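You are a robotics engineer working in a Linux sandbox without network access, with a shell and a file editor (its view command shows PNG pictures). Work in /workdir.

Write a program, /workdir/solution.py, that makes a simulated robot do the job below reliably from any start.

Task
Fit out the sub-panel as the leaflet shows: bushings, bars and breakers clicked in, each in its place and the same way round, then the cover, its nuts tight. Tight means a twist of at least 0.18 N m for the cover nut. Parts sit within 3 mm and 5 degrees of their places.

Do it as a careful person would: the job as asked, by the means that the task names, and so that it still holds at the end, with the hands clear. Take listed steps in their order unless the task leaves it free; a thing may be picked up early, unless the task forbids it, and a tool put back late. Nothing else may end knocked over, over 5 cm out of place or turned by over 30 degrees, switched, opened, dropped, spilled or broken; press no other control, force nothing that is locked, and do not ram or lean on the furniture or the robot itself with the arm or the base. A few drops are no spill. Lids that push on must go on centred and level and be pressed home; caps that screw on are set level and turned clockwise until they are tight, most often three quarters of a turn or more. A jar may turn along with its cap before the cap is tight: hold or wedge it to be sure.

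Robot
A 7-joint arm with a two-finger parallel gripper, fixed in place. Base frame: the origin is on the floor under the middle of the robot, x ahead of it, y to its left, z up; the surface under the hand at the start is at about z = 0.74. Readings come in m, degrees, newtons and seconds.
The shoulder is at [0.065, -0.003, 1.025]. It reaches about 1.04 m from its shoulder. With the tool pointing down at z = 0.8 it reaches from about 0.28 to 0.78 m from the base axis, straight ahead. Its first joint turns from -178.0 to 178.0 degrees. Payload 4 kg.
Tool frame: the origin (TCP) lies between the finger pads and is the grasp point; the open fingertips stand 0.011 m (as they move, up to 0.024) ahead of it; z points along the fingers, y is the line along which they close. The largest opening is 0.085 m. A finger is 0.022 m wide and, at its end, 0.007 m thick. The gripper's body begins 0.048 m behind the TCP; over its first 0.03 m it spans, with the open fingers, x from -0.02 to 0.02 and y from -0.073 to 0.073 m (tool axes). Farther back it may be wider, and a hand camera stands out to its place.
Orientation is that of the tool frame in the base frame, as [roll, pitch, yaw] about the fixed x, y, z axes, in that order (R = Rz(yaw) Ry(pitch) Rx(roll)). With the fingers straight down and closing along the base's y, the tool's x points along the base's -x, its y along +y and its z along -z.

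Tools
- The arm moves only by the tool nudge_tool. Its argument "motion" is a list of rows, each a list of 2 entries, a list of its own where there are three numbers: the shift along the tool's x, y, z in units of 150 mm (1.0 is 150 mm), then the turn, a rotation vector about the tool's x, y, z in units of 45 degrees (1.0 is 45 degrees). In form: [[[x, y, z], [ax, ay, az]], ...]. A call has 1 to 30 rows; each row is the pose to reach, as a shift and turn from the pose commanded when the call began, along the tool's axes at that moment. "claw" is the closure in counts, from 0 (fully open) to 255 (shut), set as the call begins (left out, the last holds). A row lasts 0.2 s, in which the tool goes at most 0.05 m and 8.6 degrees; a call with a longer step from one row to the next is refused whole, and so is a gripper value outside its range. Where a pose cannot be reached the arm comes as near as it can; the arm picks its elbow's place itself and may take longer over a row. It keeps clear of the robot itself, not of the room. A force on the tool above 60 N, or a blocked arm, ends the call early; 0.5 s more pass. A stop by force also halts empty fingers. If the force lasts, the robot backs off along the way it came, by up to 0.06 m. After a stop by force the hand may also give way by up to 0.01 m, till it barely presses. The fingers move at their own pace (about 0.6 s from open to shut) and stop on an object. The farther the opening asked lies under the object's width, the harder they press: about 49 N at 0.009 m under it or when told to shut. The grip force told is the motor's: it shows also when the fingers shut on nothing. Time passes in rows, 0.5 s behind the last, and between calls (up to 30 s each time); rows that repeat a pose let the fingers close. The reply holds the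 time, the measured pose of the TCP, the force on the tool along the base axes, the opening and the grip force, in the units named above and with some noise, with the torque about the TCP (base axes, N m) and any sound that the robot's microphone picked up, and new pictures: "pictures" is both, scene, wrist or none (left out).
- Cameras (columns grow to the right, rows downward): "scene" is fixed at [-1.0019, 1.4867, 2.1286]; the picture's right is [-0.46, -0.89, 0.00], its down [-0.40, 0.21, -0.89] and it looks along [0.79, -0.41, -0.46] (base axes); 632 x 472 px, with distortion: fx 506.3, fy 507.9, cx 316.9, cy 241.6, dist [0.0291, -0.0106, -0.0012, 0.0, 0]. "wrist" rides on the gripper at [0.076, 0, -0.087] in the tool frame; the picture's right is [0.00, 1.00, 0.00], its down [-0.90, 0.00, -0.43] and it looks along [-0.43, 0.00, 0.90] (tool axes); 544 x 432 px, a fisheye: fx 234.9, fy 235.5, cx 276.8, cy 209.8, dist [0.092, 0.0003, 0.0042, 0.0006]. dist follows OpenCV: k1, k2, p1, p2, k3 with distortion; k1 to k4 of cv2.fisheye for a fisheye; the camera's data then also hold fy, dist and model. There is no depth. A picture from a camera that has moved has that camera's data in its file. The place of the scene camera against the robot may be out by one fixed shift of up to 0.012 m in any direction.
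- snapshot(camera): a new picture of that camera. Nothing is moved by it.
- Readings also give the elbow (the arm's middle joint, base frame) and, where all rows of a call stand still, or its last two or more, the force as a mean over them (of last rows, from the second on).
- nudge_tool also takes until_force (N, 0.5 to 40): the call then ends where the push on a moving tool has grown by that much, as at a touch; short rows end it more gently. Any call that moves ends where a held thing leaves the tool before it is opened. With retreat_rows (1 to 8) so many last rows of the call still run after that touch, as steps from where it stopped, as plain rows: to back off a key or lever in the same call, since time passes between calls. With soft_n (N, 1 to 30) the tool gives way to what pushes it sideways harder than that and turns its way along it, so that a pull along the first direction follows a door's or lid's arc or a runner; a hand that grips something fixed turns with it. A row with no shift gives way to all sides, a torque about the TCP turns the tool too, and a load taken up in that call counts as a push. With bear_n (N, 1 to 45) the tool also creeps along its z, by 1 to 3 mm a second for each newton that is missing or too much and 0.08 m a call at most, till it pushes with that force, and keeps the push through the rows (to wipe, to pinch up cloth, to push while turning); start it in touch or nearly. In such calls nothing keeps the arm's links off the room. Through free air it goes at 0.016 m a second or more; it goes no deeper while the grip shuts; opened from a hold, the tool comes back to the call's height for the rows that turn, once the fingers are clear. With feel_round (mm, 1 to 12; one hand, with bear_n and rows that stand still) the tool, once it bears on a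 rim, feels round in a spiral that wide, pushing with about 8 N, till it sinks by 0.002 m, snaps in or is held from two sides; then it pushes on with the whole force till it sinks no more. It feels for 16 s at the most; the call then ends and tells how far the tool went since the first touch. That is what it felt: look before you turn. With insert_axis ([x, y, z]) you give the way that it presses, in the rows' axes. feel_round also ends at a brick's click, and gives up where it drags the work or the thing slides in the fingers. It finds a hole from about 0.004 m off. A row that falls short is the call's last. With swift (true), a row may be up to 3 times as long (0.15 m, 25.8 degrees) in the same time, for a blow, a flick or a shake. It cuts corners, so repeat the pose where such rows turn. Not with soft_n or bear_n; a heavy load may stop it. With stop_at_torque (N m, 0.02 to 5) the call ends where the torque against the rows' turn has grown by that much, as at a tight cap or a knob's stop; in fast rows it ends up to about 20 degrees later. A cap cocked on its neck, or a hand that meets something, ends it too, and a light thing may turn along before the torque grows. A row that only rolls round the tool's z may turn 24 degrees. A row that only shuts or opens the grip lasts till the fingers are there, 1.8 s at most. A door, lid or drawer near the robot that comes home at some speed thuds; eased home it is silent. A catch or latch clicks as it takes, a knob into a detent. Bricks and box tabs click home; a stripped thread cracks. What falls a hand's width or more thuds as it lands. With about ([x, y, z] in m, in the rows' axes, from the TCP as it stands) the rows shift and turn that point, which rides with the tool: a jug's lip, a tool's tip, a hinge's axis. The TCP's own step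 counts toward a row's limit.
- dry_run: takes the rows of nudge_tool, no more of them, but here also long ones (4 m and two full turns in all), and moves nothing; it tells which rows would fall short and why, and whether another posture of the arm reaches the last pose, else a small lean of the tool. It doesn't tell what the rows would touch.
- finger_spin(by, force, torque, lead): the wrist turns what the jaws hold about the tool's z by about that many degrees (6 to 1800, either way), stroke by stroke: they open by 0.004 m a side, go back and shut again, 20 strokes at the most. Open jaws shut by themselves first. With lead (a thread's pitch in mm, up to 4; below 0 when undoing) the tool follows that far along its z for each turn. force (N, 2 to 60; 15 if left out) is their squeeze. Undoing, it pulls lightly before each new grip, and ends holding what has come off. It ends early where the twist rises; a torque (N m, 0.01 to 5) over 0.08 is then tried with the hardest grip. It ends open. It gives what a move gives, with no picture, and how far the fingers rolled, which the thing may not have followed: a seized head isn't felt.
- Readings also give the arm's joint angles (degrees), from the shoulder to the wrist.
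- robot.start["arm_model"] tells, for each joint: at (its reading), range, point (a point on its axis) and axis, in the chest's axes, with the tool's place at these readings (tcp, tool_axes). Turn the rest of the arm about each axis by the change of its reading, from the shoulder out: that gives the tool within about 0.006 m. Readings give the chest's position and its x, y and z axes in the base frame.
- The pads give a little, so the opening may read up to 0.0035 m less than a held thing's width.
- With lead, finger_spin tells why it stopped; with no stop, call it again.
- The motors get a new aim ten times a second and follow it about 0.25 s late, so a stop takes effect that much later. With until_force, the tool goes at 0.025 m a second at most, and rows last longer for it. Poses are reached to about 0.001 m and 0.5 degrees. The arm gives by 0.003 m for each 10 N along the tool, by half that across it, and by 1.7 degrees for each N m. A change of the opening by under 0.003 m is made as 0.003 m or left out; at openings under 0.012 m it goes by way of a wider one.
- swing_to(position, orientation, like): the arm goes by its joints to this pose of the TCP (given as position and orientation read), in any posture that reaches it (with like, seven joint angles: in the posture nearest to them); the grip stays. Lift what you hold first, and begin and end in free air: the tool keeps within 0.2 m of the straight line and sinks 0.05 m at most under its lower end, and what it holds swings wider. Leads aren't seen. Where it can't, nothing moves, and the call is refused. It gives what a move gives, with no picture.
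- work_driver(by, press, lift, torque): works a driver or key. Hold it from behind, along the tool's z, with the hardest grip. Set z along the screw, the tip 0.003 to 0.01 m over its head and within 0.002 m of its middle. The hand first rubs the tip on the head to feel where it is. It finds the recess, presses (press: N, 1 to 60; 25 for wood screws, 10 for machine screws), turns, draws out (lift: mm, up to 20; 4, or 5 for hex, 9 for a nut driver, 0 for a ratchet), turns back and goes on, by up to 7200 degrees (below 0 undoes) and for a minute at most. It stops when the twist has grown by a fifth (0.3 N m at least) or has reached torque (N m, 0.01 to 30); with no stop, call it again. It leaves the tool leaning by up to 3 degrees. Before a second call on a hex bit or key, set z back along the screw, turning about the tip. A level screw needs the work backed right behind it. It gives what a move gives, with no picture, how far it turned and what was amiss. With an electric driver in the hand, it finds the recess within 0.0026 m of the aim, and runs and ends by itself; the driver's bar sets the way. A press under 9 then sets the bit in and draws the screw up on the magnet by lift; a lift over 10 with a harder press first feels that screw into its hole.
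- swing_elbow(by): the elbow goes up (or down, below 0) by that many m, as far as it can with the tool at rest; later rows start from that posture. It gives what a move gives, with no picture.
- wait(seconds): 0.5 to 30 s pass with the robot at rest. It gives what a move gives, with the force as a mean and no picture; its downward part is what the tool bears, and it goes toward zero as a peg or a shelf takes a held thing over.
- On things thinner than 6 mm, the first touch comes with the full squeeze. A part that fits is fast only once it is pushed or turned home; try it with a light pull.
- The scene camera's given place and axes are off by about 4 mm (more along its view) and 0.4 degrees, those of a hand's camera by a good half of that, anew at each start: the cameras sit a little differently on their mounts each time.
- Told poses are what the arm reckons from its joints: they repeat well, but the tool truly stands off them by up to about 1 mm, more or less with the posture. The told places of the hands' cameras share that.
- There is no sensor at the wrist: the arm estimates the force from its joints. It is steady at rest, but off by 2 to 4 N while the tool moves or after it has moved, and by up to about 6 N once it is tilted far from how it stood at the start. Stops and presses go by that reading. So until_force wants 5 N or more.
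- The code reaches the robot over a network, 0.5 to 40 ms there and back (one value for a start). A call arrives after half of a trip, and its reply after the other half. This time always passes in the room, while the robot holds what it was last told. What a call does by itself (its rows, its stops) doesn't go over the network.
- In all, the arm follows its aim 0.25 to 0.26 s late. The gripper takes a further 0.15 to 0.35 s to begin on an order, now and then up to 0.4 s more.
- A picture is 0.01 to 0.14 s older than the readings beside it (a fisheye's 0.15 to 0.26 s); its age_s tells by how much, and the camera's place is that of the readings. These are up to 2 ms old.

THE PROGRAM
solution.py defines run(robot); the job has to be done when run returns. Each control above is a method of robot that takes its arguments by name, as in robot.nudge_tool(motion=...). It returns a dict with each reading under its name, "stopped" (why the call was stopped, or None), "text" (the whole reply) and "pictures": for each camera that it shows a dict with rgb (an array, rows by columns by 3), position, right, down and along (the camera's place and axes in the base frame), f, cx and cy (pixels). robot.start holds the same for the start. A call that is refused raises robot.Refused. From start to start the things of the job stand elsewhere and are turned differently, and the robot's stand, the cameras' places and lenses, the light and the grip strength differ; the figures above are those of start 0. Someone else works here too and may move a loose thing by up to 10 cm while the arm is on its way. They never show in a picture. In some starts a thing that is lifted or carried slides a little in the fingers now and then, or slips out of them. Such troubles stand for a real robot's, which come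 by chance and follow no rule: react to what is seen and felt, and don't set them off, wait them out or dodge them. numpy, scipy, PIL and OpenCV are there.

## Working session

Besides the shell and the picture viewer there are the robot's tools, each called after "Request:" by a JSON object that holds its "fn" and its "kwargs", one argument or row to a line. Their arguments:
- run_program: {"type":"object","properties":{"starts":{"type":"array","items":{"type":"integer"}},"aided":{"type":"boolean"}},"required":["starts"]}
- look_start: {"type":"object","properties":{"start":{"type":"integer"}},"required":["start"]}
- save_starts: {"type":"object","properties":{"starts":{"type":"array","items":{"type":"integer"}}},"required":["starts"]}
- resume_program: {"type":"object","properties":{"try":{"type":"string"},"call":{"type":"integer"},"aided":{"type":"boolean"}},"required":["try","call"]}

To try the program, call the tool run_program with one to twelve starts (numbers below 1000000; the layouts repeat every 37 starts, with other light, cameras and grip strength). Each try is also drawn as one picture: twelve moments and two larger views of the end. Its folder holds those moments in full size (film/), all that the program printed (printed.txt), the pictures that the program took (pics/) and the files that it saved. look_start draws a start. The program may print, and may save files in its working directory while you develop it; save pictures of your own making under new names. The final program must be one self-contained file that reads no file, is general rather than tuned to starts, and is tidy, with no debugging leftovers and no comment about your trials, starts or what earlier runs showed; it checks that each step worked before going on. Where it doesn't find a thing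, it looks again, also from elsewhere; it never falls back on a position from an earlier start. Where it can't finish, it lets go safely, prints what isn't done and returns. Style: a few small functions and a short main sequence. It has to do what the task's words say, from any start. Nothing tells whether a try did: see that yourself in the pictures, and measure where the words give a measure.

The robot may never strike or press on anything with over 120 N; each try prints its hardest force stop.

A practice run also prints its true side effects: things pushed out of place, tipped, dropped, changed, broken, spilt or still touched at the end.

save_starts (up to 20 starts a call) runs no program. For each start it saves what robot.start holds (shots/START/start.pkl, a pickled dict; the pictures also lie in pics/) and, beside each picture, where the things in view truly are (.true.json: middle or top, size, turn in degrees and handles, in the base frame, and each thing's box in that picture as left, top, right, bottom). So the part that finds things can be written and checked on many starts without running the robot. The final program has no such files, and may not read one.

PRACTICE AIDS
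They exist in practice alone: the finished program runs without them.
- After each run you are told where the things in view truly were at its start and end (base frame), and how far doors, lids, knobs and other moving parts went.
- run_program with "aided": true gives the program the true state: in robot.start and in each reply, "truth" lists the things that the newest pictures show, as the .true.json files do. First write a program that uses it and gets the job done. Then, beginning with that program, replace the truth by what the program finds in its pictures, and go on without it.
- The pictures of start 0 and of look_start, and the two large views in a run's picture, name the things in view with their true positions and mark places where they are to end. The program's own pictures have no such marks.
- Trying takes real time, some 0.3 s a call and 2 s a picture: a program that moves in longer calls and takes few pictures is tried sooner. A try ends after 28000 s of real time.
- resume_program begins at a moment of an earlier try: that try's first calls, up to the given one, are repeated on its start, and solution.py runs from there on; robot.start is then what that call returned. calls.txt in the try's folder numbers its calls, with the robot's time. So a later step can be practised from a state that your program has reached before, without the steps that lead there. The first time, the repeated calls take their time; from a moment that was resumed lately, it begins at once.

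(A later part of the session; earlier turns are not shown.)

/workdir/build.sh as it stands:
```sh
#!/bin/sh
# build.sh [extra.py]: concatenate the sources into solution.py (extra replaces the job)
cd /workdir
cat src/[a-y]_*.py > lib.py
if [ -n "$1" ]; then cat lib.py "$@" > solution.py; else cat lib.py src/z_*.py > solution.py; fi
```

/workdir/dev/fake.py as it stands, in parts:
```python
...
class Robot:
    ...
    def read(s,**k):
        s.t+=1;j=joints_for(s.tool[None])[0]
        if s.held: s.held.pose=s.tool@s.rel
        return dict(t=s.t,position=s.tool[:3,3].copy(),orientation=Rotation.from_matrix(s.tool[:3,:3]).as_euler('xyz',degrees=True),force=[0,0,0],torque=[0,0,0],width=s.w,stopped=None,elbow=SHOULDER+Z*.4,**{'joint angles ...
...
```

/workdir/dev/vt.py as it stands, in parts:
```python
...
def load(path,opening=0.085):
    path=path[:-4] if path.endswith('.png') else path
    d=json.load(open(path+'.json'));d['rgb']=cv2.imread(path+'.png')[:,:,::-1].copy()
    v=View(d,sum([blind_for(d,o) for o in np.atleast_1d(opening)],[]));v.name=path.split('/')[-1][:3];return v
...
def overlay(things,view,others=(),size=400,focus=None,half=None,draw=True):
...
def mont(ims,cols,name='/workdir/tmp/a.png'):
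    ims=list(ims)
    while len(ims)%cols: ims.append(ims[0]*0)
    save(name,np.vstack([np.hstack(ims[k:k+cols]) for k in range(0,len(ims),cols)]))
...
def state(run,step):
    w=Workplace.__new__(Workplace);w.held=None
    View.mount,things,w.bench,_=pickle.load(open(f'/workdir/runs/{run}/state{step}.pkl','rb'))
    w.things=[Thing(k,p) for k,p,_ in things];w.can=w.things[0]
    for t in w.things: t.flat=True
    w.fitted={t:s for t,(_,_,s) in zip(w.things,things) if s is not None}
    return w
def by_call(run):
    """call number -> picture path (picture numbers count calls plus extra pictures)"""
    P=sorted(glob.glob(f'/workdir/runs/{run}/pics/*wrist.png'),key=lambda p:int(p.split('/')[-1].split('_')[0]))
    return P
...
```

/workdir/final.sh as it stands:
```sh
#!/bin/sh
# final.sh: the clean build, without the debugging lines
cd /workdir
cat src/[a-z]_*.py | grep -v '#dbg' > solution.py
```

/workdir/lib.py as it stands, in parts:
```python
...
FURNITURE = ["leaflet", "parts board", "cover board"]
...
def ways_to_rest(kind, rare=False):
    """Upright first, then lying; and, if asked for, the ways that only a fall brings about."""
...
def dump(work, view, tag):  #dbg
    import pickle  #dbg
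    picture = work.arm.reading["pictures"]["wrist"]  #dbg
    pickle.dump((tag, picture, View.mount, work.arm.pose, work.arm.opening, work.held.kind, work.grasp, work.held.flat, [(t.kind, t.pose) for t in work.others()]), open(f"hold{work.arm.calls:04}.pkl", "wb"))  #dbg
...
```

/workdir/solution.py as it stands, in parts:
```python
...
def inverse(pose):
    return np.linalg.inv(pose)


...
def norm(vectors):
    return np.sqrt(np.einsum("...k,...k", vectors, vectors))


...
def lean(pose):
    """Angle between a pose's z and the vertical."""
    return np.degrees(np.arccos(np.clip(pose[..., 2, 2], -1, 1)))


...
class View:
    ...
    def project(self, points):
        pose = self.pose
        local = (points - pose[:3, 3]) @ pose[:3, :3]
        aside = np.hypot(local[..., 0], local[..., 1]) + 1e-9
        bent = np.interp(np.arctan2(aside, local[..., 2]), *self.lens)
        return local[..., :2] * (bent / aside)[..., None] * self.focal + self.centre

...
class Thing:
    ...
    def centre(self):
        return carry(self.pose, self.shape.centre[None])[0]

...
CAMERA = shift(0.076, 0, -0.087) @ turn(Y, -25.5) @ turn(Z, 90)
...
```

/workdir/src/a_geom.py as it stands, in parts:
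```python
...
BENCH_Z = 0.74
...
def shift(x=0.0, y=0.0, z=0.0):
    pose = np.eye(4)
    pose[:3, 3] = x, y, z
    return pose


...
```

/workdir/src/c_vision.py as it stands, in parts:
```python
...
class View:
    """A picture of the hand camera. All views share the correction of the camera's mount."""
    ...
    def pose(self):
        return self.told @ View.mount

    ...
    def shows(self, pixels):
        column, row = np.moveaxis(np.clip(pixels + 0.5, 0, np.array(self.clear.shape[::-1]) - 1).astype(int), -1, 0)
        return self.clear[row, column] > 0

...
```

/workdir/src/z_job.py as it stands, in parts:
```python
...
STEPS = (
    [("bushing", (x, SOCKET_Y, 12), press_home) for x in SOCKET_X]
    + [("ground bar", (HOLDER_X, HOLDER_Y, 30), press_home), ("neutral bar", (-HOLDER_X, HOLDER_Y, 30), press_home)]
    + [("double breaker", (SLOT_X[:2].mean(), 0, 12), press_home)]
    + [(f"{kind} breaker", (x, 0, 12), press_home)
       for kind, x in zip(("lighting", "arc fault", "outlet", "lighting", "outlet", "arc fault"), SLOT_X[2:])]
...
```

```bash
cd /workdir && cat runs/028_start36/pics/1232_wrist.json | tr -d '\n ' | cut -c1-400; echo; sed -n '1150,1200p' runs/028_start36/calls.txt | tr '\n' ';'; grep -n "robot\.\(dry_run\|snapshot\|wait\)\|\"dry_run\"" src/*.py | head
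```

```text
{"position":[0.4925,0.4622,0.9535],"right":[0.7022,0.7057,0.0949],"down":[0.5686,-0.636,0.5216],"along":[0.4284,-0.3123,-0.8479],"f":234.9,"cx":276.8,"cy":209.8,"fy":235.5,"dist":[0.092,0.0003,0.0042,0.0006],"model":"fisheye","age_s":0.193}

1150 2731.8 s nudge_tool;1151 2733.3 s nudge_tool;1152 2734.1 s nudge_tool;1153 2737.5 s nudge_tool;1154 2738.2 s nudge_tool;1155 2750.3 s swing_elbow;1156 2752.2 s nudge_tool;1157 2753.3 s nudge_tool;1158 2756.4 s nudge_tool;1159 2757.2 s nudge_tool;1160 2758.9 s nudge_tool;1161 2760.0 s nudge_tool;1162 2760.9 s nudge_tool;1163 2764.0 s nudge_tool;1164 2765.9 s nudge_tool;1165 2767.4 s nudge_tool;1166 2769.3 s nudge_tool;1167 2770.9 s nudge_tool;1168 2771.6 s nudge_tool;1169 2775.3 s nudge_tool;1170 2776.0 s nudge_tool;1171 2780.4 s nudge_tool;1172 2781.1 s nudge_tool;1173 2785.0 s nudge_tool;1174 2785.7 s nudge_tool;1175 2797.3 s nudge_tool;1176 2798.5 s nudge_tool;1177 2801.6 s nudge_tool;1178 2802.3 s nudge_tool;1179 2804.0 s nudge_tool;1180 2805.2 s nudge_tool;1181 2806.1 s nudge_tool;1182 2809.5 s nudge_tool;1183 2811.0 s nudge_tool;1184 2812.1 s nudge_tool;1185 2814.1 s nudge_tool;1186 2815.4 s swing_elbow;1187 2817.1 s nudge_tool;1188 2817.8 s nudge_tool;1189 2819.1 s swing_elbow;1190 2821.8 s nudge_tool;1191 2822.6 s nudge_tool;1192 2829.0 s nudge_tool;1193 2830.4 s nudge_tool;1194 2831.1 s nudge_tool;1195 2834.6 s nudge_tool;1196 2835.3 s nudge_tool;1197 2850.5 s nudge_tool;1198 2851.4 s nudge_tool;1199 2854.5 s nudge_tool;1200 2855.2 s nudge_tool;
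```

```bash
cd /workdir && cat > dev/u8.py <<'E'
from vt import *
exec(open('/workdir/src/z_job.py').read().split('def clear_around')[0])
w=state('028_start36',0);can=w.can
L=[(t.kind,t.pose,None) for t in w.things if t.kind in FURNITURE+['can']]
for kind,place,_ in STEPS[:16]:
    seat=shift(*np.divide(place,1000));L.append((kind,can.pose@seat,seat))
L.append(('nut',shift(.554,.428,BENCH_Z+.006)@ways_to_rest('nut',True)[2],None))
pickle.dump((View.mount,L,w.bench,1168),open('/workdir/runs/028_start36/state16.pkl','wb'))
E
OMP_NUM_THREADS=1 python3 dev/u8.py && dev/resume.sh 028_start36 16
```

```text
call 1168
```

Request:
{"fn": "resume_program", "kwargs": {
  "try": "028_start36",
  "call": 1168
}}

```text
start 36: the program ran to its end; ended at 3108 s after 143 calls; force stops 0; side effects: none; picture: runs/029_start36/film.png
truly, at the start (base frame, m): sub-panel can middle [0.595, 0.107, 0.781], turned -90.0 degrees; panel cover middle [0.611, 0.424, 0.769], turned -167.0 degrees; double breaker middle [0.508, -0.153, 0.787], turned -90.0 degrees; lighting breaker middle [0.693, -0.127, 0.78], turned 11.0 degrees; cover nut middle [0.428, 0.466, 0.753], turned 20.0 degrees; arc fault breaker middle [0.615, -0.071, 0.787], turned -90.0 degrees; outlet breaker middle [0.615, -0.279, 0.787], turned -90.0 degrees; lighting breaker middle [0.508, -0.077, 0.787], turned -90.0 degrees; cable bushing middle [0.412, -0.255, 0.764], turned -90.0 degrees; outlet breaker middle [0.618, -0.343, 0.756], turned -84.0 degrees; arc fault breaker middle [0.615, -0.227, 0.787], turned -90.0 degrees; ground bar middle [0.491, -0.258, 0.752], turned 63.0 degrees; neutral bar middle [0.735, -0.241, 0.746], turned -130.0 degrees; cable bushing middle [0.412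, -0.095, 0.764], turned -90.0 degrees; cable bushing middle [0.412, -0.175, 0.764], turned -90.0 degrees; cover nut middle [0.429, 0.362, 0.753], turned -74.0 degrees
truly, at the end (base frame, m): sub-panel can middle [0.594, 0.107, 0.781], turned -90.0 degrees; panel cover middle [0.593, 0.106, 0.821], turned -89.0 degrees; double breaker middle [0.594, 0.183, 0.793], turned -90.0 degrees; lighting breaker middle [0.594, 0.069, 0.793], turned -89.0 degrees; cover nut middle [0.5, 0.214, 0.819], turned 59.0 degrees; arc fault breaker middle [0.595, 0.018, 0.793], turned -89.0 degrees; outlet breaker middle [0.594, 0.094, 0.793], turned -90.0 degrees; lighting breaker middle [0.594, 0.145, 0.793], turned -90.0 degrees; outlet breaker middle [0.595, 0.043, 0.793], turned -90.0 degrees; arc fault breaker middle [0.594, 0.12, 0.793], turned -90.0 degrees; cover nut middle [0.686, 0.216, 0.819], turned -175.0 degrees; cover nut middle [0.502, -0.002, 0.819], turned -172.0 degrees; cover nut middle [0.688, 0.0, 0.819], turned 160.0 degrees; breaker board middle [0.519, -0.175, 0.748], turned -90.0 degrees; sub-panel leaflet middle [0.897, 0.232, 0.873], turned -86.0 degrees
All parts are fitted and the nuts are tight.
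```

```bash
cd /workdir; cut -c1-170 runs/029_start36/log.txt | grep -av "turn\|gone" | head -50
```

```text
STEP 16 call 1168 t 2771.6
  fallen nut [552.11, 428.16, 753.95] True [0.46, 0.37, 0.25, 1.0]
  found nut [552.17, 428.12, 753.67] lean 180.0 True share 0.45 gain 0.25
  inspected [-1.8  0.1  0.2] [  0.   -0.  108.4]
 move nut call 1177 t 2791.3 cost 22.62 False w 26.0 tilt 55.0 35.0 9.5 [543.56, 442.62, 773.27]
  hover 0.62 [-0.4  1.3 -0. ] [-0. -0. -0.]
  grip 25.2 26.0 [-0.5 -0.1  0.1] [0.2 0.3 0.1]
  hold 0.09 0.3 [ 1.3 -0.2  1.7] [0.  0.7 0. ]
  put [-0.1  0.   0.5] [-0.2  0.1 -0. ] [0.3, 0.2, 2.5]
  found nut [550.38, 428.25, 758.0] lean 90.0 True share 0.51 gain 0.42
  inspected [-1.6  0.2 -0.4] [0.1 0.1 0.7]
 move nut call 1195 t 2836.4 cost 8.89 False w 26.0 tilt 45.0 45.0 9.5 [535.01, 428.0, 772.99]
  hover 0.44 [ 0.4 -0.6  0. ] [-0.  -0.  -0.1]
  grip 25.5 26.0 [ 0.3 -0.1  0.8] [-0.  -0.1  0. ]
  hold 0.43 0.45 [ 0.2  0.1 -0.1] [-0.   0.8  0. ]
  put [-0.3  0.8  0.2] [ 0.2 -0.   0.2] [1.3, 0.8, 0.1]
  found nut [551.04, 429.23, 753.28] lean 0.0 True share 0.7 gain 0.45
  inspected [-0.7  0.5 -0.4] [-0.2  0.  -0.2]
 move nut call 1214 t 2875.5 cost 0.0 True w 26.0 tilt 0.0 0.0 9.5 [688.03, -0.16, 840.84]
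  hover 0.42 [ 0.5 -0.2 -0. ] [-0. -0. -0.]
  grip 25.5 26.0 [-0.1 -0.3  0. ] [-0.  -0.1 -0.1]
  hold 0.36 0.7 [ 1.6 -0.3  0.5] [-0.   6.3  0. ]
  can 0.56 [-0.8 -0.6 -0.3] [ 0.  -0.2  0.1]
  hold 0.74 0.74 [ 0.8 -0.3 -0.9] [-0.   0.4  0. ]
  can 0.55 [0.2 0.1 0.1] [-0.  -0.1  0. ]
  aligned [-0.   0.  12.9] [-0.  0.  0.]
  entered [0.5 0.  4.9] [0.2 0.1 0. ] [1.01, 0.59, 5.17]
  pressed False [0.5 0.  4.9] [0.2 0.3 0.1] [3.1, 0.92, 2.68]
  stroke 232 tilt 0.0 r 0.63 call 1230
  can 0.54 [-0.1 -0.2  0. ] [-0.   0.1  0. ]
    ! 1281  stopped in row 15: the torque grew by the amount asked; the commanded  [0.4, -0.9, -0.8]
    ! 1285  stopped in row 2: the torque grew by the amount asked; the commanded p [1.5, 0.3, 0.3]
    ! 1289  stopped in row 3: the torque grew by the amount asked; the commanded p [1.1, -1.2, 1.2]
    ! 1293  stopped in row 3: the torque grew by the amount asked; the commanded p [0.8, 0.0, -1.4]
    ! 1297  stopped in row 3: the torque grew by the amount asked; the commanded p [0.4, -1.9, 0.3]
  nut [0.62, 0.62, 0.62] [-0.11, 0.48, -0.64]
DONE call 1308 t 3105.0
```

```bash
cd /workdir && ./final.sh && cp solution.py tmp/solution_030.py && cat > dev/u9.py <<'E'
from vt import *
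w=state('028_start34',0);K=w.things
t=min(K,key=lambda t:norm(t.centre[:2]-(.79,.377)));O=[o for o in K if o is not t]
P=by_call('028_start34');p=np.array([.79,.377,.752]);ims=[]
for f in P[19:]:
    v=load(f)
    if norm(v.eye-p)<.26 and norm(v.project(p[None])[0]-v.centre)<110:
        ims.append(overlay([t],v,O,200));print(v.name,end=' ')
print(t.kind,t.pose.round(3))
mont(ims[:18],6)
E
OMP_NUM_THREADS=1 python3 dev/u9.py
```

```text
488 494 500 502 lighting breaker [[ 0.    -0.804  0.594  0.761]
 [ 0.    -0.594 -0.804  0.4  ]
 [ 1.     0.     0.     0.752]
 [ 0.     0.     0.     1.   ]]
```

```bash
cd /workdir && cat > dev/u9.py <<'E'
from vt import *
w=state('028_start34',0);K=w.things
t=min(K,key=lambda t:norm(t.centre[:2]-(.79,.377)));O=[o for o in K if o is not t]
P=by_call('028_start34');p=np.array([.79,.377,.752]);ims=[]
for f in P[12:19]+[f for f in P if 486<=int(f.split('/')[-1].split('_')[0])<=560]:
    v=load(f)
    if v.shows(v.project(p[None]))[0]:
        ims.append(overlay([t],v,O,200));print(v.name,round(norm(v.eye-p),2),end='; ')
mont(ims[:24],6)
E
OMP_NUM_THREADS=1 python3 dev/u9.py
```

```text
036 0.39; 039 0.44; 043 0.35; 046 0.34; 048 0.4; 053 0.42; 488 0.23; 490 0.26; 494 0.15; 500 0.22; 502 0.22; 520 0.54; 525 0.41; 537 0.41; 543 0.28; 551 0.36; 556 0.3; 
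```

View /workdir/tmp/a.png

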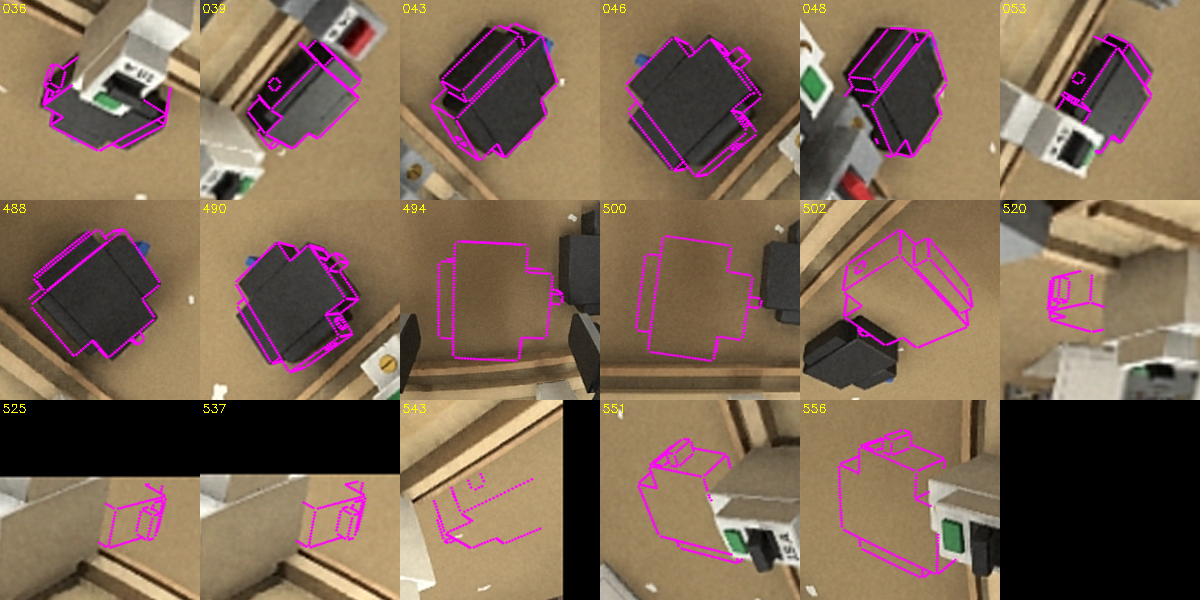

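```bash
cd /workdir && ./final.sh && python3 dev/lint.py && grep -c "dbg\|RESUME" solution.py; cp -r src tmp/src_030
```

```text
unused local edge_scores score
unused local colour_scores score
unused consts []
undefined set()
long lines 0 130
blank runs []
longest funcs [(31, 'discover'), (27, 'take'), (27, 'on_block'), (26, 'recover'), (23, 'survey'), (22, 'cast')]
0
```

Request:
{"fn": "run_program", "kwargs": {
  "starts": [72,73,63,66,71,82,85,88,91,94,97,98]
}}

```text
start 72: the program ran to its end; ended at 2200 s after 934 calls; force stops 0; side effects: none; picture: runs/030_start72/film.png
truly, at the start (base frame, m): sub-panel can middle [0.46, 0.398, 0.781], turned -46.0 degrees; panel cover middle [0.152, 0.659, 0.769], turned -63.0 degrees; double breaker middle [0.567, 0.141, 0.787], turned -45.0 degrees; lighting breaker middle [0.699, 0.163, 0.787], turned -176.0 degrees; cover nut middle [0.041, 0.548, 0.753], turned -41.0 degrees; arc fault breaker middle [0.585, 0.274, 0.787], turned -45.0 degrees; outlet breaker middle [0.671, -0.032, 0.756], turned -45.0 degrees; lighting breaker middle [0.513, 0.195, 0.787], turned -45.0 degrees; cable bushing middle [0.57, 0.001, 0.764], turned -45.0 degrees; outlet breaker middle [0.622, 0.237, 0.787], turned -45.0 degrees; arc fault breaker middle [0.724, 0.288, 0.752], turned -43.0 degrees; ground bar middle [0.617, 0.05, 0.756], turned -45.0 degrees; neutral bar middle [0.779, 0.204, 0.746], turned 159.0 degrees; cable bushing middle [0.458, 0.115, 0.764], turned -45.0 degrees; cable bushing middle [0.514, 0.058, 0.764], turned -45.0 degrees; cover nut middle [0.131, 0.469, 0.753], turned -41.0 degrees
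truly, at the end (base frame, m): sub-panel can middle [0.459, 0.397, 0.781], turned -46.0 degrees; panel cover middle [0.458, 0.397, 0.821], turned -46.0 degrees; double breaker middle [0.406, 0.452, 0.793], turned -46.0 degrees; lighting breaker middle [0.433, 0.425, 0.793], turned -46.0 degrees; cover nut middle [0.601, 0.385, 0.819], turned -168.0 degrees; arc fault breaker middle [0.45, 0.406, 0.793], turned -46.0 degrees; outlet breaker middle [0.503, 0.352, 0.793], turned -46.0 degrees; lighting breaker middle [0.486, 0.37, 0.793], turned -46.0 degrees; outlet breaker middle [0.468, 0.388, 0.793], turned -46.0 degrees; arc fault breaker middle [0.521, 0.334, 0.793], turned -46.0 degrees; cover nut middle [0.468, 0.255, 0.819], turned -168.0 degrees; cover nut middle [0.317, 0.41, 0.819], turned 27.0 degrees; cover nut middle [0.45, 0.54, 0.819], turned 28.0 degrees; breaker board middle [0.591, 0.134, 0.748], turned -45.0 degrees; sub-panel leaflet middle [0.642, 0.618, 0.873], turned -38.0 degrees
All parts are fitted and the nuts are tight.

start 73: the program ran to its end; ended at 2337 s after 985 calls; force stops 0; side effects: none; picture: runs/030_start73/film.png
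truly, at the start (base frame, m): sub-panel can middle [0.595, 0.107, 0.781], turned -90.0 degrees; panel cover middle [0.611, 0.424, 0.769], turned -167.0 degrees; double breaker middle [0.508, -0.153, 0.787], turned -90.0 degrees; lighting breaker middle [0.693, -0.127, 0.78], turned 11.0 degrees; cover nut middle [0.428, 0.466, 0.753], turned 20.0 degrees; arc fault breaker middle [0.615, -0.071, 0.787], turned -90.0 degrees; outlet breaker middle [0.615, -0.279, 0.787], turned -90.0 degrees; lighting breaker middle [0.508, -0.077, 0.787], turned -90.0 degrees; cable bushing middle [0.412, -0.255, 0.764], turned -90.0 degrees; outlet breaker middle [0.618, -0.343, 0.756], turned -84.0 degrees; arc fault breaker middle [0.615, -0.227, 0.787], turned -90.0 degrees; ground bar middle [0.491, -0.258, 0.752], turned 63.0 degrees; neutral bar middle [0.735, -0.241, 0.746], turned -130.0 degrees; cable bushing middle [0.412, -0.095, 0.764], turned -90.0 degrees; cable bushing middle [0.412, -0.175, 0.764], turned -90.0 degrees; cover nut middle [0.429, 0.362, 0.753], turned -74.0 degrees
truly, at the end (base frame, m): sub-panel can middle [0.594, 0.107, 0.781], turned -90.0 degrees; panel cover middle [0.594, 0.107, 0.821], turned -90.0 degrees; double breaker middle [0.594, 0.183, 0.793], turned -90.0 degrees; lighting breaker middle [0.594, 0.145, 0.793], turned -90.0 degrees; cover nut middle [0.687, -0.001, 0.819], turned 36.0 degrees; arc fault breaker middle [0.594, 0.12, 0.793], turned -90.0 degrees; outlet breaker middle [0.594, 0.094, 0.793], turned -90.0 degrees; lighting breaker middle [0.594, 0.069, 0.793], turned -90.0 degrees; outlet breaker middle [0.594, 0.043, 0.793], turned -90.0 degrees; arc fault breaker middle [0.594, 0.018, 0.793], turned -90.0 degrees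; cover nut middle [0.501, 0.215, 0.819], turned -29.0 degrees; cover nut middle [0.687, 0.215, 0.819], turned -52.0 degrees; cover nut middle [0.501, -0.001, 0.819], turned -31.0 degrees; breaker board middle [0.52, -0.175, 0.748], turned -90.0 degrees; sub-panel leaflet middle [0.897, 0.232, 0.873], turned -86.0 degrees
All parts are fitted and the nuts are tight.

start 63: the program ran to its end; ended at 3138 s after 1372 calls; force stops 0; side effects: none; picture: runs/030_start63/film.png
truly, at the start (base frame, m): sub-panel can middle [0.438, 0.513, 0.781], turned -130.0 degrees; panel cover middle [0.17, 0.737, 0.769], turned 179.0 degrees; double breaker middle [0.538, 0.251, 0.787], turned -45.0 degrees; lighting breaker middle [0.733, 0.361, 0.752], turned 42.0 degrees; cover nut middle [0.004, 0.654, 0.753], turned -46.0 degrees; arc fault breaker middle [0.678, 0.122, 0.756], turned -36.0 degrees; outlet breaker middle [0.703, 0.238, 0.787], turned -45.0 degrees; lighting breaker middle [0.484, 0.305, 0.787], turned -45.0 degrees; cable bushing middle [0.518, 0.138, 0.759], turned -26.0 degrees; outlet breaker middle [0.593, 0.348, 0.787], turned -45.0 degrees; arc fault breaker middle [0.666, 0.274, 0.787], turned -45.0 degrees; ground bar middle [0.61, 0.169, 0.752], turned -141.0 degrees; neutral bar middle [0.668, 0.413, 0.746], turned 32.0 degrees; cable bushing middle [0.746, 0.193, 0.753], turned 60.0 degrees; cable bushing middle [0.605, 0.224, 0.759], turned 15.0 degrees; cover nut middle [0.088, 0.568, 0.753], turned -46.0 degrees
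truly, at the end (base frame, m): sub-panel can middle [0.438, 0.513, 0.781], turned -130.0 degrees; panel cover middle [0.438, 0.513, 0.821], turned -130.0 degrees; double breaker middle [0.487, 0.572, 0.793], turned -130.0 degrees; lighting breaker middle [0.414, 0.484, 0.793], turned -130.0 degrees; cover nut middle [0.298, 0.49, 0.819], turned -57.0 degrees; arc fault breaker middle [0.382, 0.445, 0.793], turned -130.0 degrees; outlet breaker middle [0.398, 0.464, 0.793], turned -130.0 degrees; lighting breaker middle [0.463, 0.543, 0.793], turned -130.0 degrees; outlet breaker middle [0.43, 0.504, 0.793], turned -130.0 degrees; arc fault breaker middle [0.446, 0.523, 0.793], turned -130.0 degrees; cover nut middle [0.579, 0.537, 0.819], turned 142.0 degrees; cover nut middle [0.441, 0.371, 0.819], turned 91.0 degrees; cover nut middle [0.436, 0.656, 0.819], turned -54.0 degrees; breaker board middle [0.562, 0.244, 0.748], turned -45.0 degrees
Mishap: a part slipped out of the fingers.
Mishap: a part slipped out of the fingers.
Mishap: a part slipped out of the fingers.
All parts are fitted and the nuts are tight.

start 66: the program ran to its end; ended at 2666 s after 1155 calls; force stops 0; side effects: none; picture: runs/030_start66/film.png
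truly, at the start (base frame, m): sub-panel can middle [0.7, 0.108, 0.781], turned -87.0 degrees; panel cover middle [0.728, 0.425, 0.769], turned -98.0 degrees; double breaker middle [0.608, -0.153, 0.787], turned -90.0 degrees; lighting breaker middle [0.82, -0.186, 0.752], turned -2.0 degrees; cover nut middle [0.508, 0.569, 0.747], turned 88.0 degrees; arc fault breaker middle [0.715, -0.071, 0.787], turned -90.0 degrees; outlet breaker middle [0.519, -0.344, 0.756], turned -83.0 degrees; lighting breaker middle [0.608, -0.077, 0.787], turned -90.0 degrees; cable bushing middle [0.512, -0.255, 0.764], turned -90.0 degrees; outlet breaker middle [0.715, -0.123, 0.787], turned -90.0 degrees; arc fault breaker middle [0.715, -0.227, 0.787], turned -90.0 degrees; ground bar middle [0.58, -0.253, 0.756], turned -90.0 degrees; neutral bar middle [0.635, -0.253, 0.756], turned -90.0 degrees; cable bushing middle [0.493, -0.134, 0.759], turned -147.0 degrees; cable bushing middle [0.532, -0.194, 0.759], turned 148.0 degrees; cover nut middle [0.579, 0.477, 0.753], turned 171.0 degrees
truly, at the end (base frame, m): sub-panel can middle [0.7, 0.108, 0.781], turned -87.0 degrees; panel cover middle [0.698, 0.108, 0.821], turned -87.0 degrees; double breaker middle [0.695, 0.184, 0.793], turned -87.0 degrees; lighting breaker middle [0.702, 0.07, 0.793], turned -87.0 degrees; cover nut middle [0.799, 0.006, 0.819], turned -92.0 degrees; arc fault breaker middle [0.699, 0.121, 0.793], turned -86.0 degrees; outlet breaker middle [0.704, 0.045, 0.793], turned -87.0 degrees; lighting breaker middle [0.697, 0.146, 0.793], turned -87.0 degrees; outlet breaker middle [0.701, 0.095, 0.793], turned -87.0 degrees; arc fault breaker middle [0.705, 0.019, 0.793], turned -87.0 degrees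; cover nut middle [0.786, 0.222, 0.819], turned 121.0 degrees; cover nut middle [0.6, 0.21, 0.819], turned -29.0 degrees; cover nut middle [0.613, -0.005, 0.819], turned 172.0 degrees; breaker board middle [0.62, -0.175, 0.748], turned -90.0 degrees; sub-panel leaflet middle [0.98, 0.196, 0.873], turned -91.0 degrees
Mishap: a part slipped out of the fingers.
Mishap: a part slipped out of the fingers.
All parts are fitted and the nuts are tight.

start 71: the program ran to its end; ended at 2631 s after 1181 calls; force stops 0; side effects: none; picture: runs/030_start71/film.png
truly, at the start (base frame, m): sub-panel can middle [0.473, 0.511, 0.781], turned -41.0 degrees; panel cover middle [0.24, 0.686, 0.769], turned -45.0 degrees; double breaker middle [0.609, 0.251, 0.787], turned -45.0 degrees; lighting breaker middle [0.79, 0.377, 0.752], turned -140.0 degrees; cover nut middle [0.069, 0.642, 0.753], turned -45.0 degrees; arc fault breaker middle [0.626, 0.385, 0.787], turned -45.0 degrees; outlet breaker middle [0.836, 0.202, 0.756], turned -45.0 degrees; lighting breaker middle [0.555, 0.305, 0.787], turned -45.0 degrees; cable bushing middle [0.655, 0.117, 0.759], turned -132.0 degrees; outlet breaker middle [0.663, 0.348, 0.787], turned -45.0 degrees; arc fault breaker middle [0.737, 0.275, 0.787], turned -45.0 degrees; ground bar middle [0.66, 0.161, 0.756], turned -45.0 degrees; neutral bar middle [0.696, 0.211, 0.752], turned -57.0 degrees; cable bushing middle [0.483, 0.246, 0.759], turned 121.0 degrees; cable bushing middle [0.573, 0.132, 0.759], turned 58.0 degrees; cover nut middle [0.154, 0.557, 0.753], turned -45.0 degrees
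truly, at the end (base frame, m): sub-panel can middle [0.473, 0.512, 0.781], turned -41.0 degrees; panel cover middle [0.473, 0.513, 0.821], turned -42.0 degrees; double breaker middle [0.415, 0.562, 0.793], turned -41.0 degrees; lighting breaker middle [0.501, 0.487, 0.793], turned -42.0 degrees; cover nut middle [0.453, 0.653, 0.819], turned -85.0 degrees; arc fault breaker middle [0.463, 0.52, 0.793], turned -42.0 degrees; outlet breaker middle [0.52, 0.47, 0.793], turned -41.0 degrees; lighting breaker middle [0.444, 0.537, 0.793], turned -42.0 degrees; outlet breaker middle [0.482, 0.504, 0.793], turned -42.0 degrees; arc fault breaker middle [0.539, 0.453, 0.793], turned -42.0 degrees; cover nut middle [0.492, 0.371, 0.819], turned 14.0 degrees; cover nut middle [0.615, 0.51, 0.819], turned -137.0 degrees; cover nut middle [0.33, 0.514, 0.819], turned -122.0 degrees; sub-panel leaflet middle [0.697, 0.725, 0.873], turned -25.0 degrees; breaker board middle [0.633, 0.244, 0.748], turned -45.0 degrees
All parts are fitted and the nuts are tight.

start 82: the program ran to its end; ended at 2590 s after 1126 calls; force stops 0; side effects: none; picture: runs/030_start82/film.png
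truly, at the start (base frame, m): sub-panel can middle [0.574, 0.12, 0.781], turned -99.0 degrees; panel cover middle [0.56, 0.521, 0.766], turned -153.0 degrees; double breaker middle [0.508, -0.153, 0.787], turned -90.0 degrees; lighting breaker middle [0.728, -0.199, 0.752], turned 173.0 degrees; cover nut middle [0.403, 0.505, 0.753], turned -90.0 degrees; arc fault breaker middle [0.615, -0.071, 0.787], turned -90.0 degrees; outlet breaker middle [0.576, -0.359, 0.752], turned 119.0 degrees; lighting breaker middle [0.406, -0.354, 0.752], turned 101.0 degrees; cable bushing middle [0.412, -0.255, 0.764], turned -90.0 degrees; outlet breaker middle [0.615, -0.123, 0.787], turned -90.0 degrees; arc fault breaker middle [0.615, -0.227, 0.787], turned -90.0 degrees; ground bar middle [0.471, -0.227, 0.752], turned -57.0 degrees; neutral bar middle [0.535, -0.253, 0.756], turned -90.0 degrees; cable bushing middle [0.434, -0.128, 0.759], turned 154.0 degrees; cable bushing middle [0.412, -0.175, 0.764], turned -90.0 degrees; cover nut middle [0.403, 0.385, 0.753], turned -90.0 degrees
truly, at the end (base frame, m): sub-panel can middle [0.573, 0.119, 0.781], turned -99.0 degrees; panel cover middle [0.572, 0.119, 0.821], turned -99.0 degrees; double breaker middle [0.585, 0.195, 0.793], turned -99.0 degrees; lighting breaker middle [0.567, 0.082, 0.793], turned -99.0 degrees; cover nut middle [0.682, 0.212, 0.819], turned -56.0 degrees; arc fault breaker middle [0.575, 0.132, 0.793], turned -100.0 degrees; outlet breaker middle [0.563, 0.057, 0.793], turned -99.0 degrees; lighting breaker middle [0.579, 0.157, 0.793], turned -99.0 degrees; outlet breaker middle [0.571, 0.107, 0.793], turned -99.0 degrees; arc fault breaker middle [0.559, 0.032, 0.793], turned -99.0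 degrees; cover nut middle [0.498, 0.241, 0.819], turned -16.0 degrees; cover nut middle [0.465, 0.027, 0.819], turned -27.0 degrees; cover nut middle [0.648, -0.002, 0.819], turned -26.0 degrees; breaker board middle [0.52, -0.175, 0.748], turned -90.0 degrees; sub-panel leaflet middle [0.886, 0.172, 0.873], turned -86.0 degrees
Mishap: a part slipped out of the fingers.
Mishap: a part slipped out of the fingers.
Mishap: the outlet breaker has shifted in the fingers.
All parts are fitted and the nuts are tight.

start 85: the program ran to its end; ended at 3124 s after 1296 calls; force stops 0; side effects: none; picture: runs/030_start85/film.png
truly, at the start (base frame, m): sub-panel can middle [0.628, 0.033, 0.781], turned 93.0 degrees; panel cover middle [0.637, 0.353, 0.767], turned 92.0 degrees; double breaker middle [0.727, -0.296, 0.765], turned -68.0 degrees; lighting breaker middle [0.613, -0.27, 0.787], turned -90.0 degrees; cover nut middle [0.411, 0.437, 0.753], turned -90.0 degrees; arc fault breaker middle [0.614, -0.166, 0.787], turned -90.0 degrees; outlet breaker middle [0.464, -0.44, 0.756], turned -90.0 degrees; lighting breaker middle [0.506, -0.227, 0.787], turned -104.0 degrees; cable bushing middle [0.409, -0.348, 0.764], turned -91.0 degrees; outlet breaker middle [0.632, -0.442, 0.756], turned -92.0 degrees; arc fault breaker middle [0.612, -0.322, 0.787], turned -90.0 degrees; ground bar middle [0.477, -0.347, 0.756], turned -90.0 degrees; neutral bar middle [0.532, -0.347, 0.756], turned -90.0 degrees; cable bushing middle [0.445, -0.194, 0.759], turned -103.0 degrees; cable bushing middle [0.41, -0.268, 0.764], turned -91.0 degrees; cover nut middle [0.411, 0.317, 0.753], turned -90.0 degrees
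truly, at the end (base frame, m): sub-panel can middle [0.627, 0.033, 0.781], turned 92.0 degrees; panel cover middle [0.626, 0.033, 0.821], turned 92.0 degrees; double breaker middle [0.63, -0.043, 0.793], turned 92.0 degrees; lighting breaker middle [0.629, -0.005, 0.793], turned 92.0 degrees; cover nut middle [0.538, -0.079, 0.819], turned -6.0 degrees; arc fault breaker middle [0.624, 0.122, 0.793], turned 92.0 degrees; outlet breaker middle [0.627, 0.046, 0.793], turned 92.0 degrees; lighting breaker middle [0.626, 0.071, 0.793], turned 92.0 degrees; outlet breaker middle [0.625, 0.096, 0.793], turned 92.0 degrees; arc fault breaker middle [0.628, 0.02, 0.793], turned 93.0 degrees; cover nut middle [0.724, -0.071, 0.819], turned -44.0 degrees; cover nut middle [0.53, 0.137, 0.819], turned 151.0 degrees; cover nut middle [0.716, 0.144, 0.819], turned 147.0 degrees; panel cover board middle [0.528, 0.347, 0.749], turned -90.0 degrees; sub-panel leaflet middle [0.911, 0.037, 0.873], turned -97.0 degrees; breaker board middle [0.518, -0.269, 0.748], turned -91.0 degrees
Mishap: the bushing has shifted in the fingers.
Mishap: a part slipped out of the fingers.
Mishap: the fingers did not close on the bushing.
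Mishap: the neutral bar did not go into its place.
Mishap: a part slipped out of the fingers.
Mishap: a part slipped out of the fingers.
Mishap: a part slipped out of the fingers.
All parts are fitted and the nuts are tight.

start 88: the program ran to its end; ended at 2592 s after 1123 calls; force stops 1, the hardest at 60 N; side effects: none; picture: runs/030_start88/film.png
truly, at the start (base frame, m): sub-panel can middle [0.711, 0.173, 0.781], turned -88.0 degrees; panel cover middle [0.713, 0.522, 0.769], turned -74.0 degrees; double breaker middle [0.608, -0.103, 0.787], turned -90.0 degrees; lighting breaker middle [0.813, -0.091, 0.752], turned -7.0 degrees; cover nut middle [0.503, 0.555, 0.753], turned -90.0 degrees; arc fault breaker middle [0.806, -0.303, 0.752], turned -112.0 degrees; outlet breaker middle [0.585, -0.305, 0.752], turned 91.0 degrees; lighting breaker middle [0.608, -0.027, 0.787], turned -90.0 degrees; cable bushing middle [0.497, -0.175, 0.759], turned -30.0 degrees; outlet breaker middle [0.715, -0.073, 0.787], turned -90.0 degrees; arc fault breaker middle [0.715, -0.177, 0.787], turned -90.0 degrees; ground bar middle [0.55, -0.11, 0.752], turned 87.0 degrees; neutral bar middle [0.6, -0.204, 0.752], turned 124.0 degrees; cable bushing middle [0.512, -0.045, 0.764], turned -90.0 degrees; cable bushing middle [0.706, -0.122, 0.76], turned -33.0 degrees; cover nut middle [0.503, 0.435, 0.753], turned -90.0 degrees
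truly, at the end (base frame, m): sub-panel can middle [0.712, 0.173, 0.781], turned -88.0 degrees; panel cover middle [0.712, 0.173, 0.821], turned -89.0 degrees; double breaker middle [0.71, 0.249, 0.793], turned -88.0 degrees; lighting breaker middle [0.713, 0.135, 0.793], turned -88.0 degrees; cover nut middle [0.503, 0.555, 0.753], turned -90.0 degrees; arc fault breaker middle [0.715, 0.084, 0.793], turned -88.0 degrees; outlet breaker middle [0.714, 0.109, 0.793], turned -88.0 degrees; lighting breaker middle [0.711, 0.211, 0.793], turned -89.0 degrees; outlet breaker middle [0.712, 0.16, 0.793], turned -88.0 degrees; arc fault breaker middle [0.712, 0.186, 0.793], turned -88.0 degrees; cover nut middle [0.767, 0.269, 0.819], turned 158.0 degrees; cover nut middle [0.616, 0.278, 0.819], turned -78.0 degrees; cover nut middle [0.512, 0.636, 0.747], turned -91.0 degrees; sub-panel leaflet middle [0.982, 0.154, 0.873], turned -90.0 degrees; panel cover board middle [0.62, 0.465, 0.749], turned -90.0 degrees
Mishap: a part slipped out of the fingers.
Mishap: a part slipped out of the fingers.
Mishap: a part slipped out of the fingers.
Mishap: stopped in row 3: the force on the tool passed its limit at 60 N (the readings are from after the stop); the commanded pose is now the measured one.
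Mishap: the arm fell short.
Mishap: the arm fell short.
Mishap: the fingers did not close on the nut.
Mishap: the fingers did not close on the nut.
Mishap: the fingers did not close on the nut.
Mishap: the fingers did not close on the nut.
Mishap: the fingers did not close on the nut.
Mishap: the fingers did not close on the nut.
Mishap: the fingers did not close on the nut.
Stopped: the fingers did not close on the nut. Not done: nut, nut, nut.

start 91: the program ran to its end; ended at 2534 s after 1085 calls; force stops 0; side effects: none; picture: runs/030_start91/film.png
truly, at the start (base frame, m): sub-panel can middle [0.61, 0.12, 0.781], turned -90.0 degrees; panel cover middle [0.599, 0.502, 0.768], turned -106.0 degrees; double breaker middle [0.508, -0.156, 0.787], turned -89.0 degrees; lighting breaker middle [0.711, -0.226, 0.756], turned -20.0 degrees; cover nut middle [0.4, 0.506, 0.753], turned -89.0 degrees; arc fault breaker middle [0.614, -0.073, 0.787], turned -89.0 degrees; outlet breaker middle [0.607, -0.343, 0.756], turned -90.0 degrees; lighting breaker middle [0.507, -0.08, 0.787], turned -89.0 degrees; cable bushing middle [0.472, -0.277, 0.759], turned -92.0 degrees; outlet breaker middle [0.474, -0.362, 0.752], turned 23.0 degrees; arc fault breaker middle [0.623, -0.209, 0.786], turned 158.0 degrees; ground bar middle [0.478, -0.225, 0.752], turned -30.0 degrees; neutral bar middle [0.536, -0.256, 0.756], turned -89.0 degrees; cable bushing middle [0.412, -0.099, 0.764], turned -89.0 degrees; cable bushing middle [0.412, -0.221, 0.759], turned 20.0 degrees; cover nut middle [0.42, 0.563, 0.75], turned -147.0 degrees
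truly, at the end (base frame, m): sub-panel can middle [0.609, 0.12, 0.781], turned -90.0 degrees; panel cover middle [0.609, 0.12, 0.821], turned -90.0 degrees; double breaker middle [0.609, 0.196, 0.793], turned -90.0 degrees; lighting breaker middle [0.609, 0.082, 0.793], turned -90.0 degrees; cover nut middle [0.516, 0.228, 0.819], turned 132.0 degrees; arc fault breaker middle [0.609, 0.132, 0.793], turned -90.0 degrees; outlet breaker middle [0.609, 0.056, 0.793], turned -90.0 degrees; lighting breaker middle [0.609, 0.158, 0.793], turned -90.0 degrees; outlet breaker middle [0.609, 0.107, 0.793], turned -90.0 degrees; arc fault breaker middle [0.609, 0.031, 0.793], turned -90.0 degrees; cover nut middle [0.702, 0.012, 0.819], turned -96.0 degrees; cover nut middle [0.702, 0.228, 0.819], turned 157.0 degrees; cover nut middle [0.516, 0.012, 0.819], turned -115.0 degrees; sub-panel leaflet middle [0.871, 0.102, 0.873], turned -96.0 degrees; breaker board middle [0.52, -0.178, 0.748], turned -89.0 degrees
All parts are fitted and the nuts are tight.

start 94: the program ran to its end; ended at 2723 s after 1137 calls; force stops 0; side effects: none; picture: runs/030_start94/film.png
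truly, at the start (base frame, m): sub-panel can middle [0.542, 0.119, 0.781], turned 15.0 degrees; panel cover middle [0.519, 0.455, 0.769], turned 156.0 degrees; double breaker middle [0.448, -0.155, 0.787], turned -91.0 degrees; lighting breaker middle [0.554, -0.179, 0.787], turned -91.0 degrees; cover nut middle [0.34, 0.537, 0.753], turned -105.0 degrees; arc fault breaker middle [0.557, -0.075, 0.787], turned -91.0 degrees; outlet breaker middle [0.552, -0.283, 0.787], turned -91.0 degrees; lighting breaker middle [0.449, -0.079, 0.787], turned -91.0 degrees; cable bushing middle [0.37, -0.219, 0.759], turned 45.0 degrees; outlet breaker middle [0.432, -0.342, 0.756], turned -92.0 degrees; arc fault breaker middle [0.553, -0.231, 0.787], turned -91.0 degrees; ground bar middle [0.417, -0.254, 0.756], turned -91.0 degrees; neutral bar middle [0.668, -0.206, 0.746], turned 12.0 degrees; cable bushing middle [0.388, -0.061, 0.759], turned -171.0 degrees; cable bushing middle [0.387, -0.165, 0.759], turned 101.0 degrees; cover nut middle [0.348, 0.391, 0.753], turned -86.0 degrees
truly, at the end (base frame, m): sub-panel can middle [0.542, 0.119, 0.781], turned 15.0 degrees; panel cover middle [0.543, 0.118, 0.821], turned 16.0 degrees; double breaker middle [0.468, 0.098, 0.793], turned 15.0 degrees; lighting breaker middle [0.579, 0.129, 0.793], turned 15.0 degrees; cover nut middle [0.621, 0.237, 0.819], turned -91.0 degrees; arc fault breaker middle [0.628, 0.142, 0.793], turned 15.0 degrees; outlet breaker middle [0.554, 0.122, 0.793], turned 16.0 degrees; lighting breaker middle [0.505, 0.109, 0.793], turned 15.0 degrees; outlet breaker middle [0.603, 0.136, 0.793], turned 15.0 degrees; arc fault breaker middle [0.53, 0.115, 0.793], turned 15.0 degrees; cover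 nut middle [0.413, 0.18, 0.819], turned -79.0 degrees; cover nut middle [0.671, 0.058, 0.819], turned 7.0 degrees; cover nut middle [0.463, 0.0, 0.819], turned -56.0 degrees; sub-panel leaflet middle [0.845, 0.106, 0.873], turned -78.0 degrees; panel cover board middle [0.463, 0.43, 0.749], turned -86.0 degrees
Mishap: the bushing is not where it was.
Mishap: the outlet breaker is not where it was.
Mishap: the outlet breaker is not where it was.
All parts are fitted and the nuts are tight.

start 97: the program ran to its end; ended at 2809 s after 1196 calls; force stops 0; side effects: none; picture: runs/030_start97/film.png
truly, at the start (base frame, m): sub-panel can middle [0.472, 0.487, 0.781], turned -42.0 degrees; panel cover middle [0.128, 0.807, 0.763], turned -141.0 degrees; double breaker middle [0.604, 0.252, 0.787], turned -45.0 degrees; lighting breaker middle [0.819, 0.349, 0.752], turned -168.0 degrees; cover nut middle [0.094, 0.657, 0.754], turned -48.0 degrees; arc fault breaker middle [0.622, 0.385, 0.787], turned -45.0 degrees; outlet breaker middle [0.77, 0.136, 0.752], turned 45.0 degrees; lighting breaker middle [0.55, 0.306, 0.787], turned -45.0 degrees; cable bushing middle [0.607, 0.111, 0.764], turned -45.0 degrees; outlet breaker middle [0.659, 0.348, 0.787], turned -45.0 degrees; arc fault breaker middle [0.732, 0.274, 0.787], turned -45.0 degrees; ground bar middle [0.654, 0.161, 0.756], turned -45.0 degrees; neutral bar middle [0.693, 0.199, 0.756], turned -45.0 degrees; cable bushing middle [0.52, 0.185, 0.759], turned 38.0 degrees; cable bushing middle [0.589, 0.163, 0.759], turned -170.0 degrees; cover nut middle [0.194, 0.589, 0.753], turned -40.0 degrees
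truly, at the end (base frame, m): sub-panel can middle [0.471, 0.486, 0.781], turned -42.0 degrees; panel cover middle [0.471, 0.485, 0.821], turned -42.0 degrees; double breaker middle [0.415, 0.537, 0.793], turned -42.0 degrees; lighting breaker middle [0.5, 0.46, 0.793], turned -42.0 degrees; cover nut middle [0.614, 0.482, 0.819], turned 19.0 degrees; arc fault breaker middle [0.462, 0.494, 0.793], turned -42.0 degrees; outlet breaker middle [0.518, 0.443, 0.793], turned -42.0 degrees; lighting breaker middle [0.443, 0.512, 0.793], turned -42.0 degrees; outlet breaker middle [0.481, 0.477, 0.793], turned -42.0 degrees; arc fault breaker middle [0.537, 0.426, 0.793], turned -42.0 degrees; cover nut middle [0.329, 0.49, 0.819], turned 50.0 degrees; cover nut middle [0.454, 0.627, 0.819], turned -113.0 degrees; cover nut middle [0.489, 0.345, 0.819], turned -41.0 degrees; breaker board middle [0.628, 0.244, 0.748], turned -45.0 degrees; sub-panel leaflet middle [0.64, 0.74, 0.873], turned -41.0 degrees
Mishap: a part slipped out of the fingers.
Mishap: a part slipped out of the fingers.
Mishap: the lighting breaker is not where it was.
Mishap: a part slipped out of the fingers.
Mishap: no nut was found.
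All parts are fitted and the nuts are tight.

start 98: the program ran to its end; ended at 2702 s after 1155 calls; force stops 0; side effects: none; picture: runs/030_start98/film.png
truly, at the start (base frame, m): sub-panel can middle [0.615, 0.02, 0.781], turned -82.0 degrees; panel cover middle [0.568, 0.439, 0.766], turned 99.0 degrees; double breaker middle [0.508, -0.253, 0.787], turned -90.0 degrees; lighting breaker middle [0.537, -0.363, 0.758], turned 115.0 degrees; cover nut middle [0.385, 0.441, 0.754], turned -109.0 degrees; arc fault breaker middle [0.615, -0.171, 0.787], turned -90.0 degrees; outlet breaker middle [0.602, -0.444, 0.756], turned -90.0 degrees; lighting breaker middle [0.508, -0.177, 0.787], turned -90.0 degrees; cable bushing middle [0.394, -0.325, 0.761], turned -7.0 degrees; outlet breaker middle [0.615, -0.223, 0.787], turned -90.0 degrees; arc fault breaker middle [0.621, -0.364, 0.786], turned -178.0 degrees; ground bar middle [0.48, -0.353, 0.756], turned -90.0 degrees; neutral bar middle [0.723, -0.34, 0.746], turned -70.0 degrees; cable bushing middle [0.43, -0.221, 0.759], turned 117.0 degrees; cable bushing middle [0.412, -0.275, 0.764], turned -90.0 degrees; cover nut middle [0.388, 0.286, 0.753], turned -171.0 degrees
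truly, at the end (base frame, m): sub-panel can middle [0.615, 0.02, 0.781], turned -82.0 degrees; panel cover middle [0.615, 0.02, 0.821], turned -82.0 degrees; double breaker middle [0.605, 0.096, 0.793], turned -82.0 degrees; lighting breaker middle [0.62, -0.018, 0.793], turned -82.0 degrees; cover nut middle [0.722, -0.074, 0.819], turned 94.0 degrees; arc fault breaker middle [0.613, 0.033, 0.793], turned -83.0 degrees; outlet breaker middle [0.624, -0.043, 0.793], turned -82.0 degrees; lighting breaker middle [0.61, 0.058, 0.793], turned -83.0 degrees; outlet breaker middle [0.617, 0.007, 0.793], turned -82.0 degrees; arc fault breaker middle [0.627, -0.068, 0.793], turned -82.0 degrees; cover nut middle [0.693, 0.14, 0.819], turned 70.0 degrees; cover nut middle [0.508, 0.114, 0.819], turned 138.0 degrees; cover nut middle [0.537, -0.1, 0.819], turned -82.0 degrees; sub-panel leaflet middle [0.902, 0.112, 0.873], turned -86.0 degrees; breaker board middle [0.52, -0.275, 0.748], turned -90.0 degrees
All parts are fitted and the nuts are tight.
```

```bash
cd /workdir; ./build.sh; cat > dev/u10.py <<'E'
from vt import *
P=by_call('030_start88');C=inverse(CAMERA);ims=[]
for f in P[-40:]:
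    v=load(f);tool=v.told@C;n=f.split('/')[-1].split('_')[0]
    im=cv2.resize(v.rgb[40:340,120:434],(160,153),interpolation=cv2.INTER_AREA);cv2.putText(im,n+' %d'%(180-lean(tool)),(2,12),0,.4,(255,255,0),1);ims.append(im)
    print(n,(tool[:3,3]*1000).round().astype(int),end=' | ')
mont(ims,8)
E
OMP_NUM_THREADS=1 python3 dev/u10.py; cp tmp/solution_030.py solution.py; cmp solution.py runs/030_start88/solution.py && echo same
```

```text
890 [669 500 824] | 897 [667 164 879] | 899 [666 164 859] | 916 [688  77 943] | 918 [684 223 967] | 920 [533 514 869] | 922 [511 494 874] | 926 [517 514 805] | 932 [614 277 872] | 934 [615 276 853] | 946 [614 276 870] | 1012 [615 223 897] | 1014 [603 324 899] | 1017 [569 236 898] | 1019 [503 380 871] | 1021 [463 434 871] | 1025 [510 425 807] | 1030 [788 280 876] | 1032 [763 270 860] | 1045 [ 622 -368  880] | 1048 [ 626 -279  886] | 1051 [ 599 -308  871] | 1054 [ 544 -374  895] | 1058 [ 590 -359  800] | 1064 [791 280 875] | 1066 [767 271 861] | 1079 [ 615 -347  871] | 1082 [ 596 -309  882] | 1084 [ 598 -308  871] | 1087 [ 543 -373  894] | 1091 [ 594 -358  800] | 1097 [788 280 878] | 1099 [788 280 858] | 1130 [797 275 873] | 1138 [796 274 871] | 1146 [796 274 871] | 1154 [796 274 871] | 1162 [796 274 871] | 1170 [796 274 871] | 1178 [797 273 871] | same
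```

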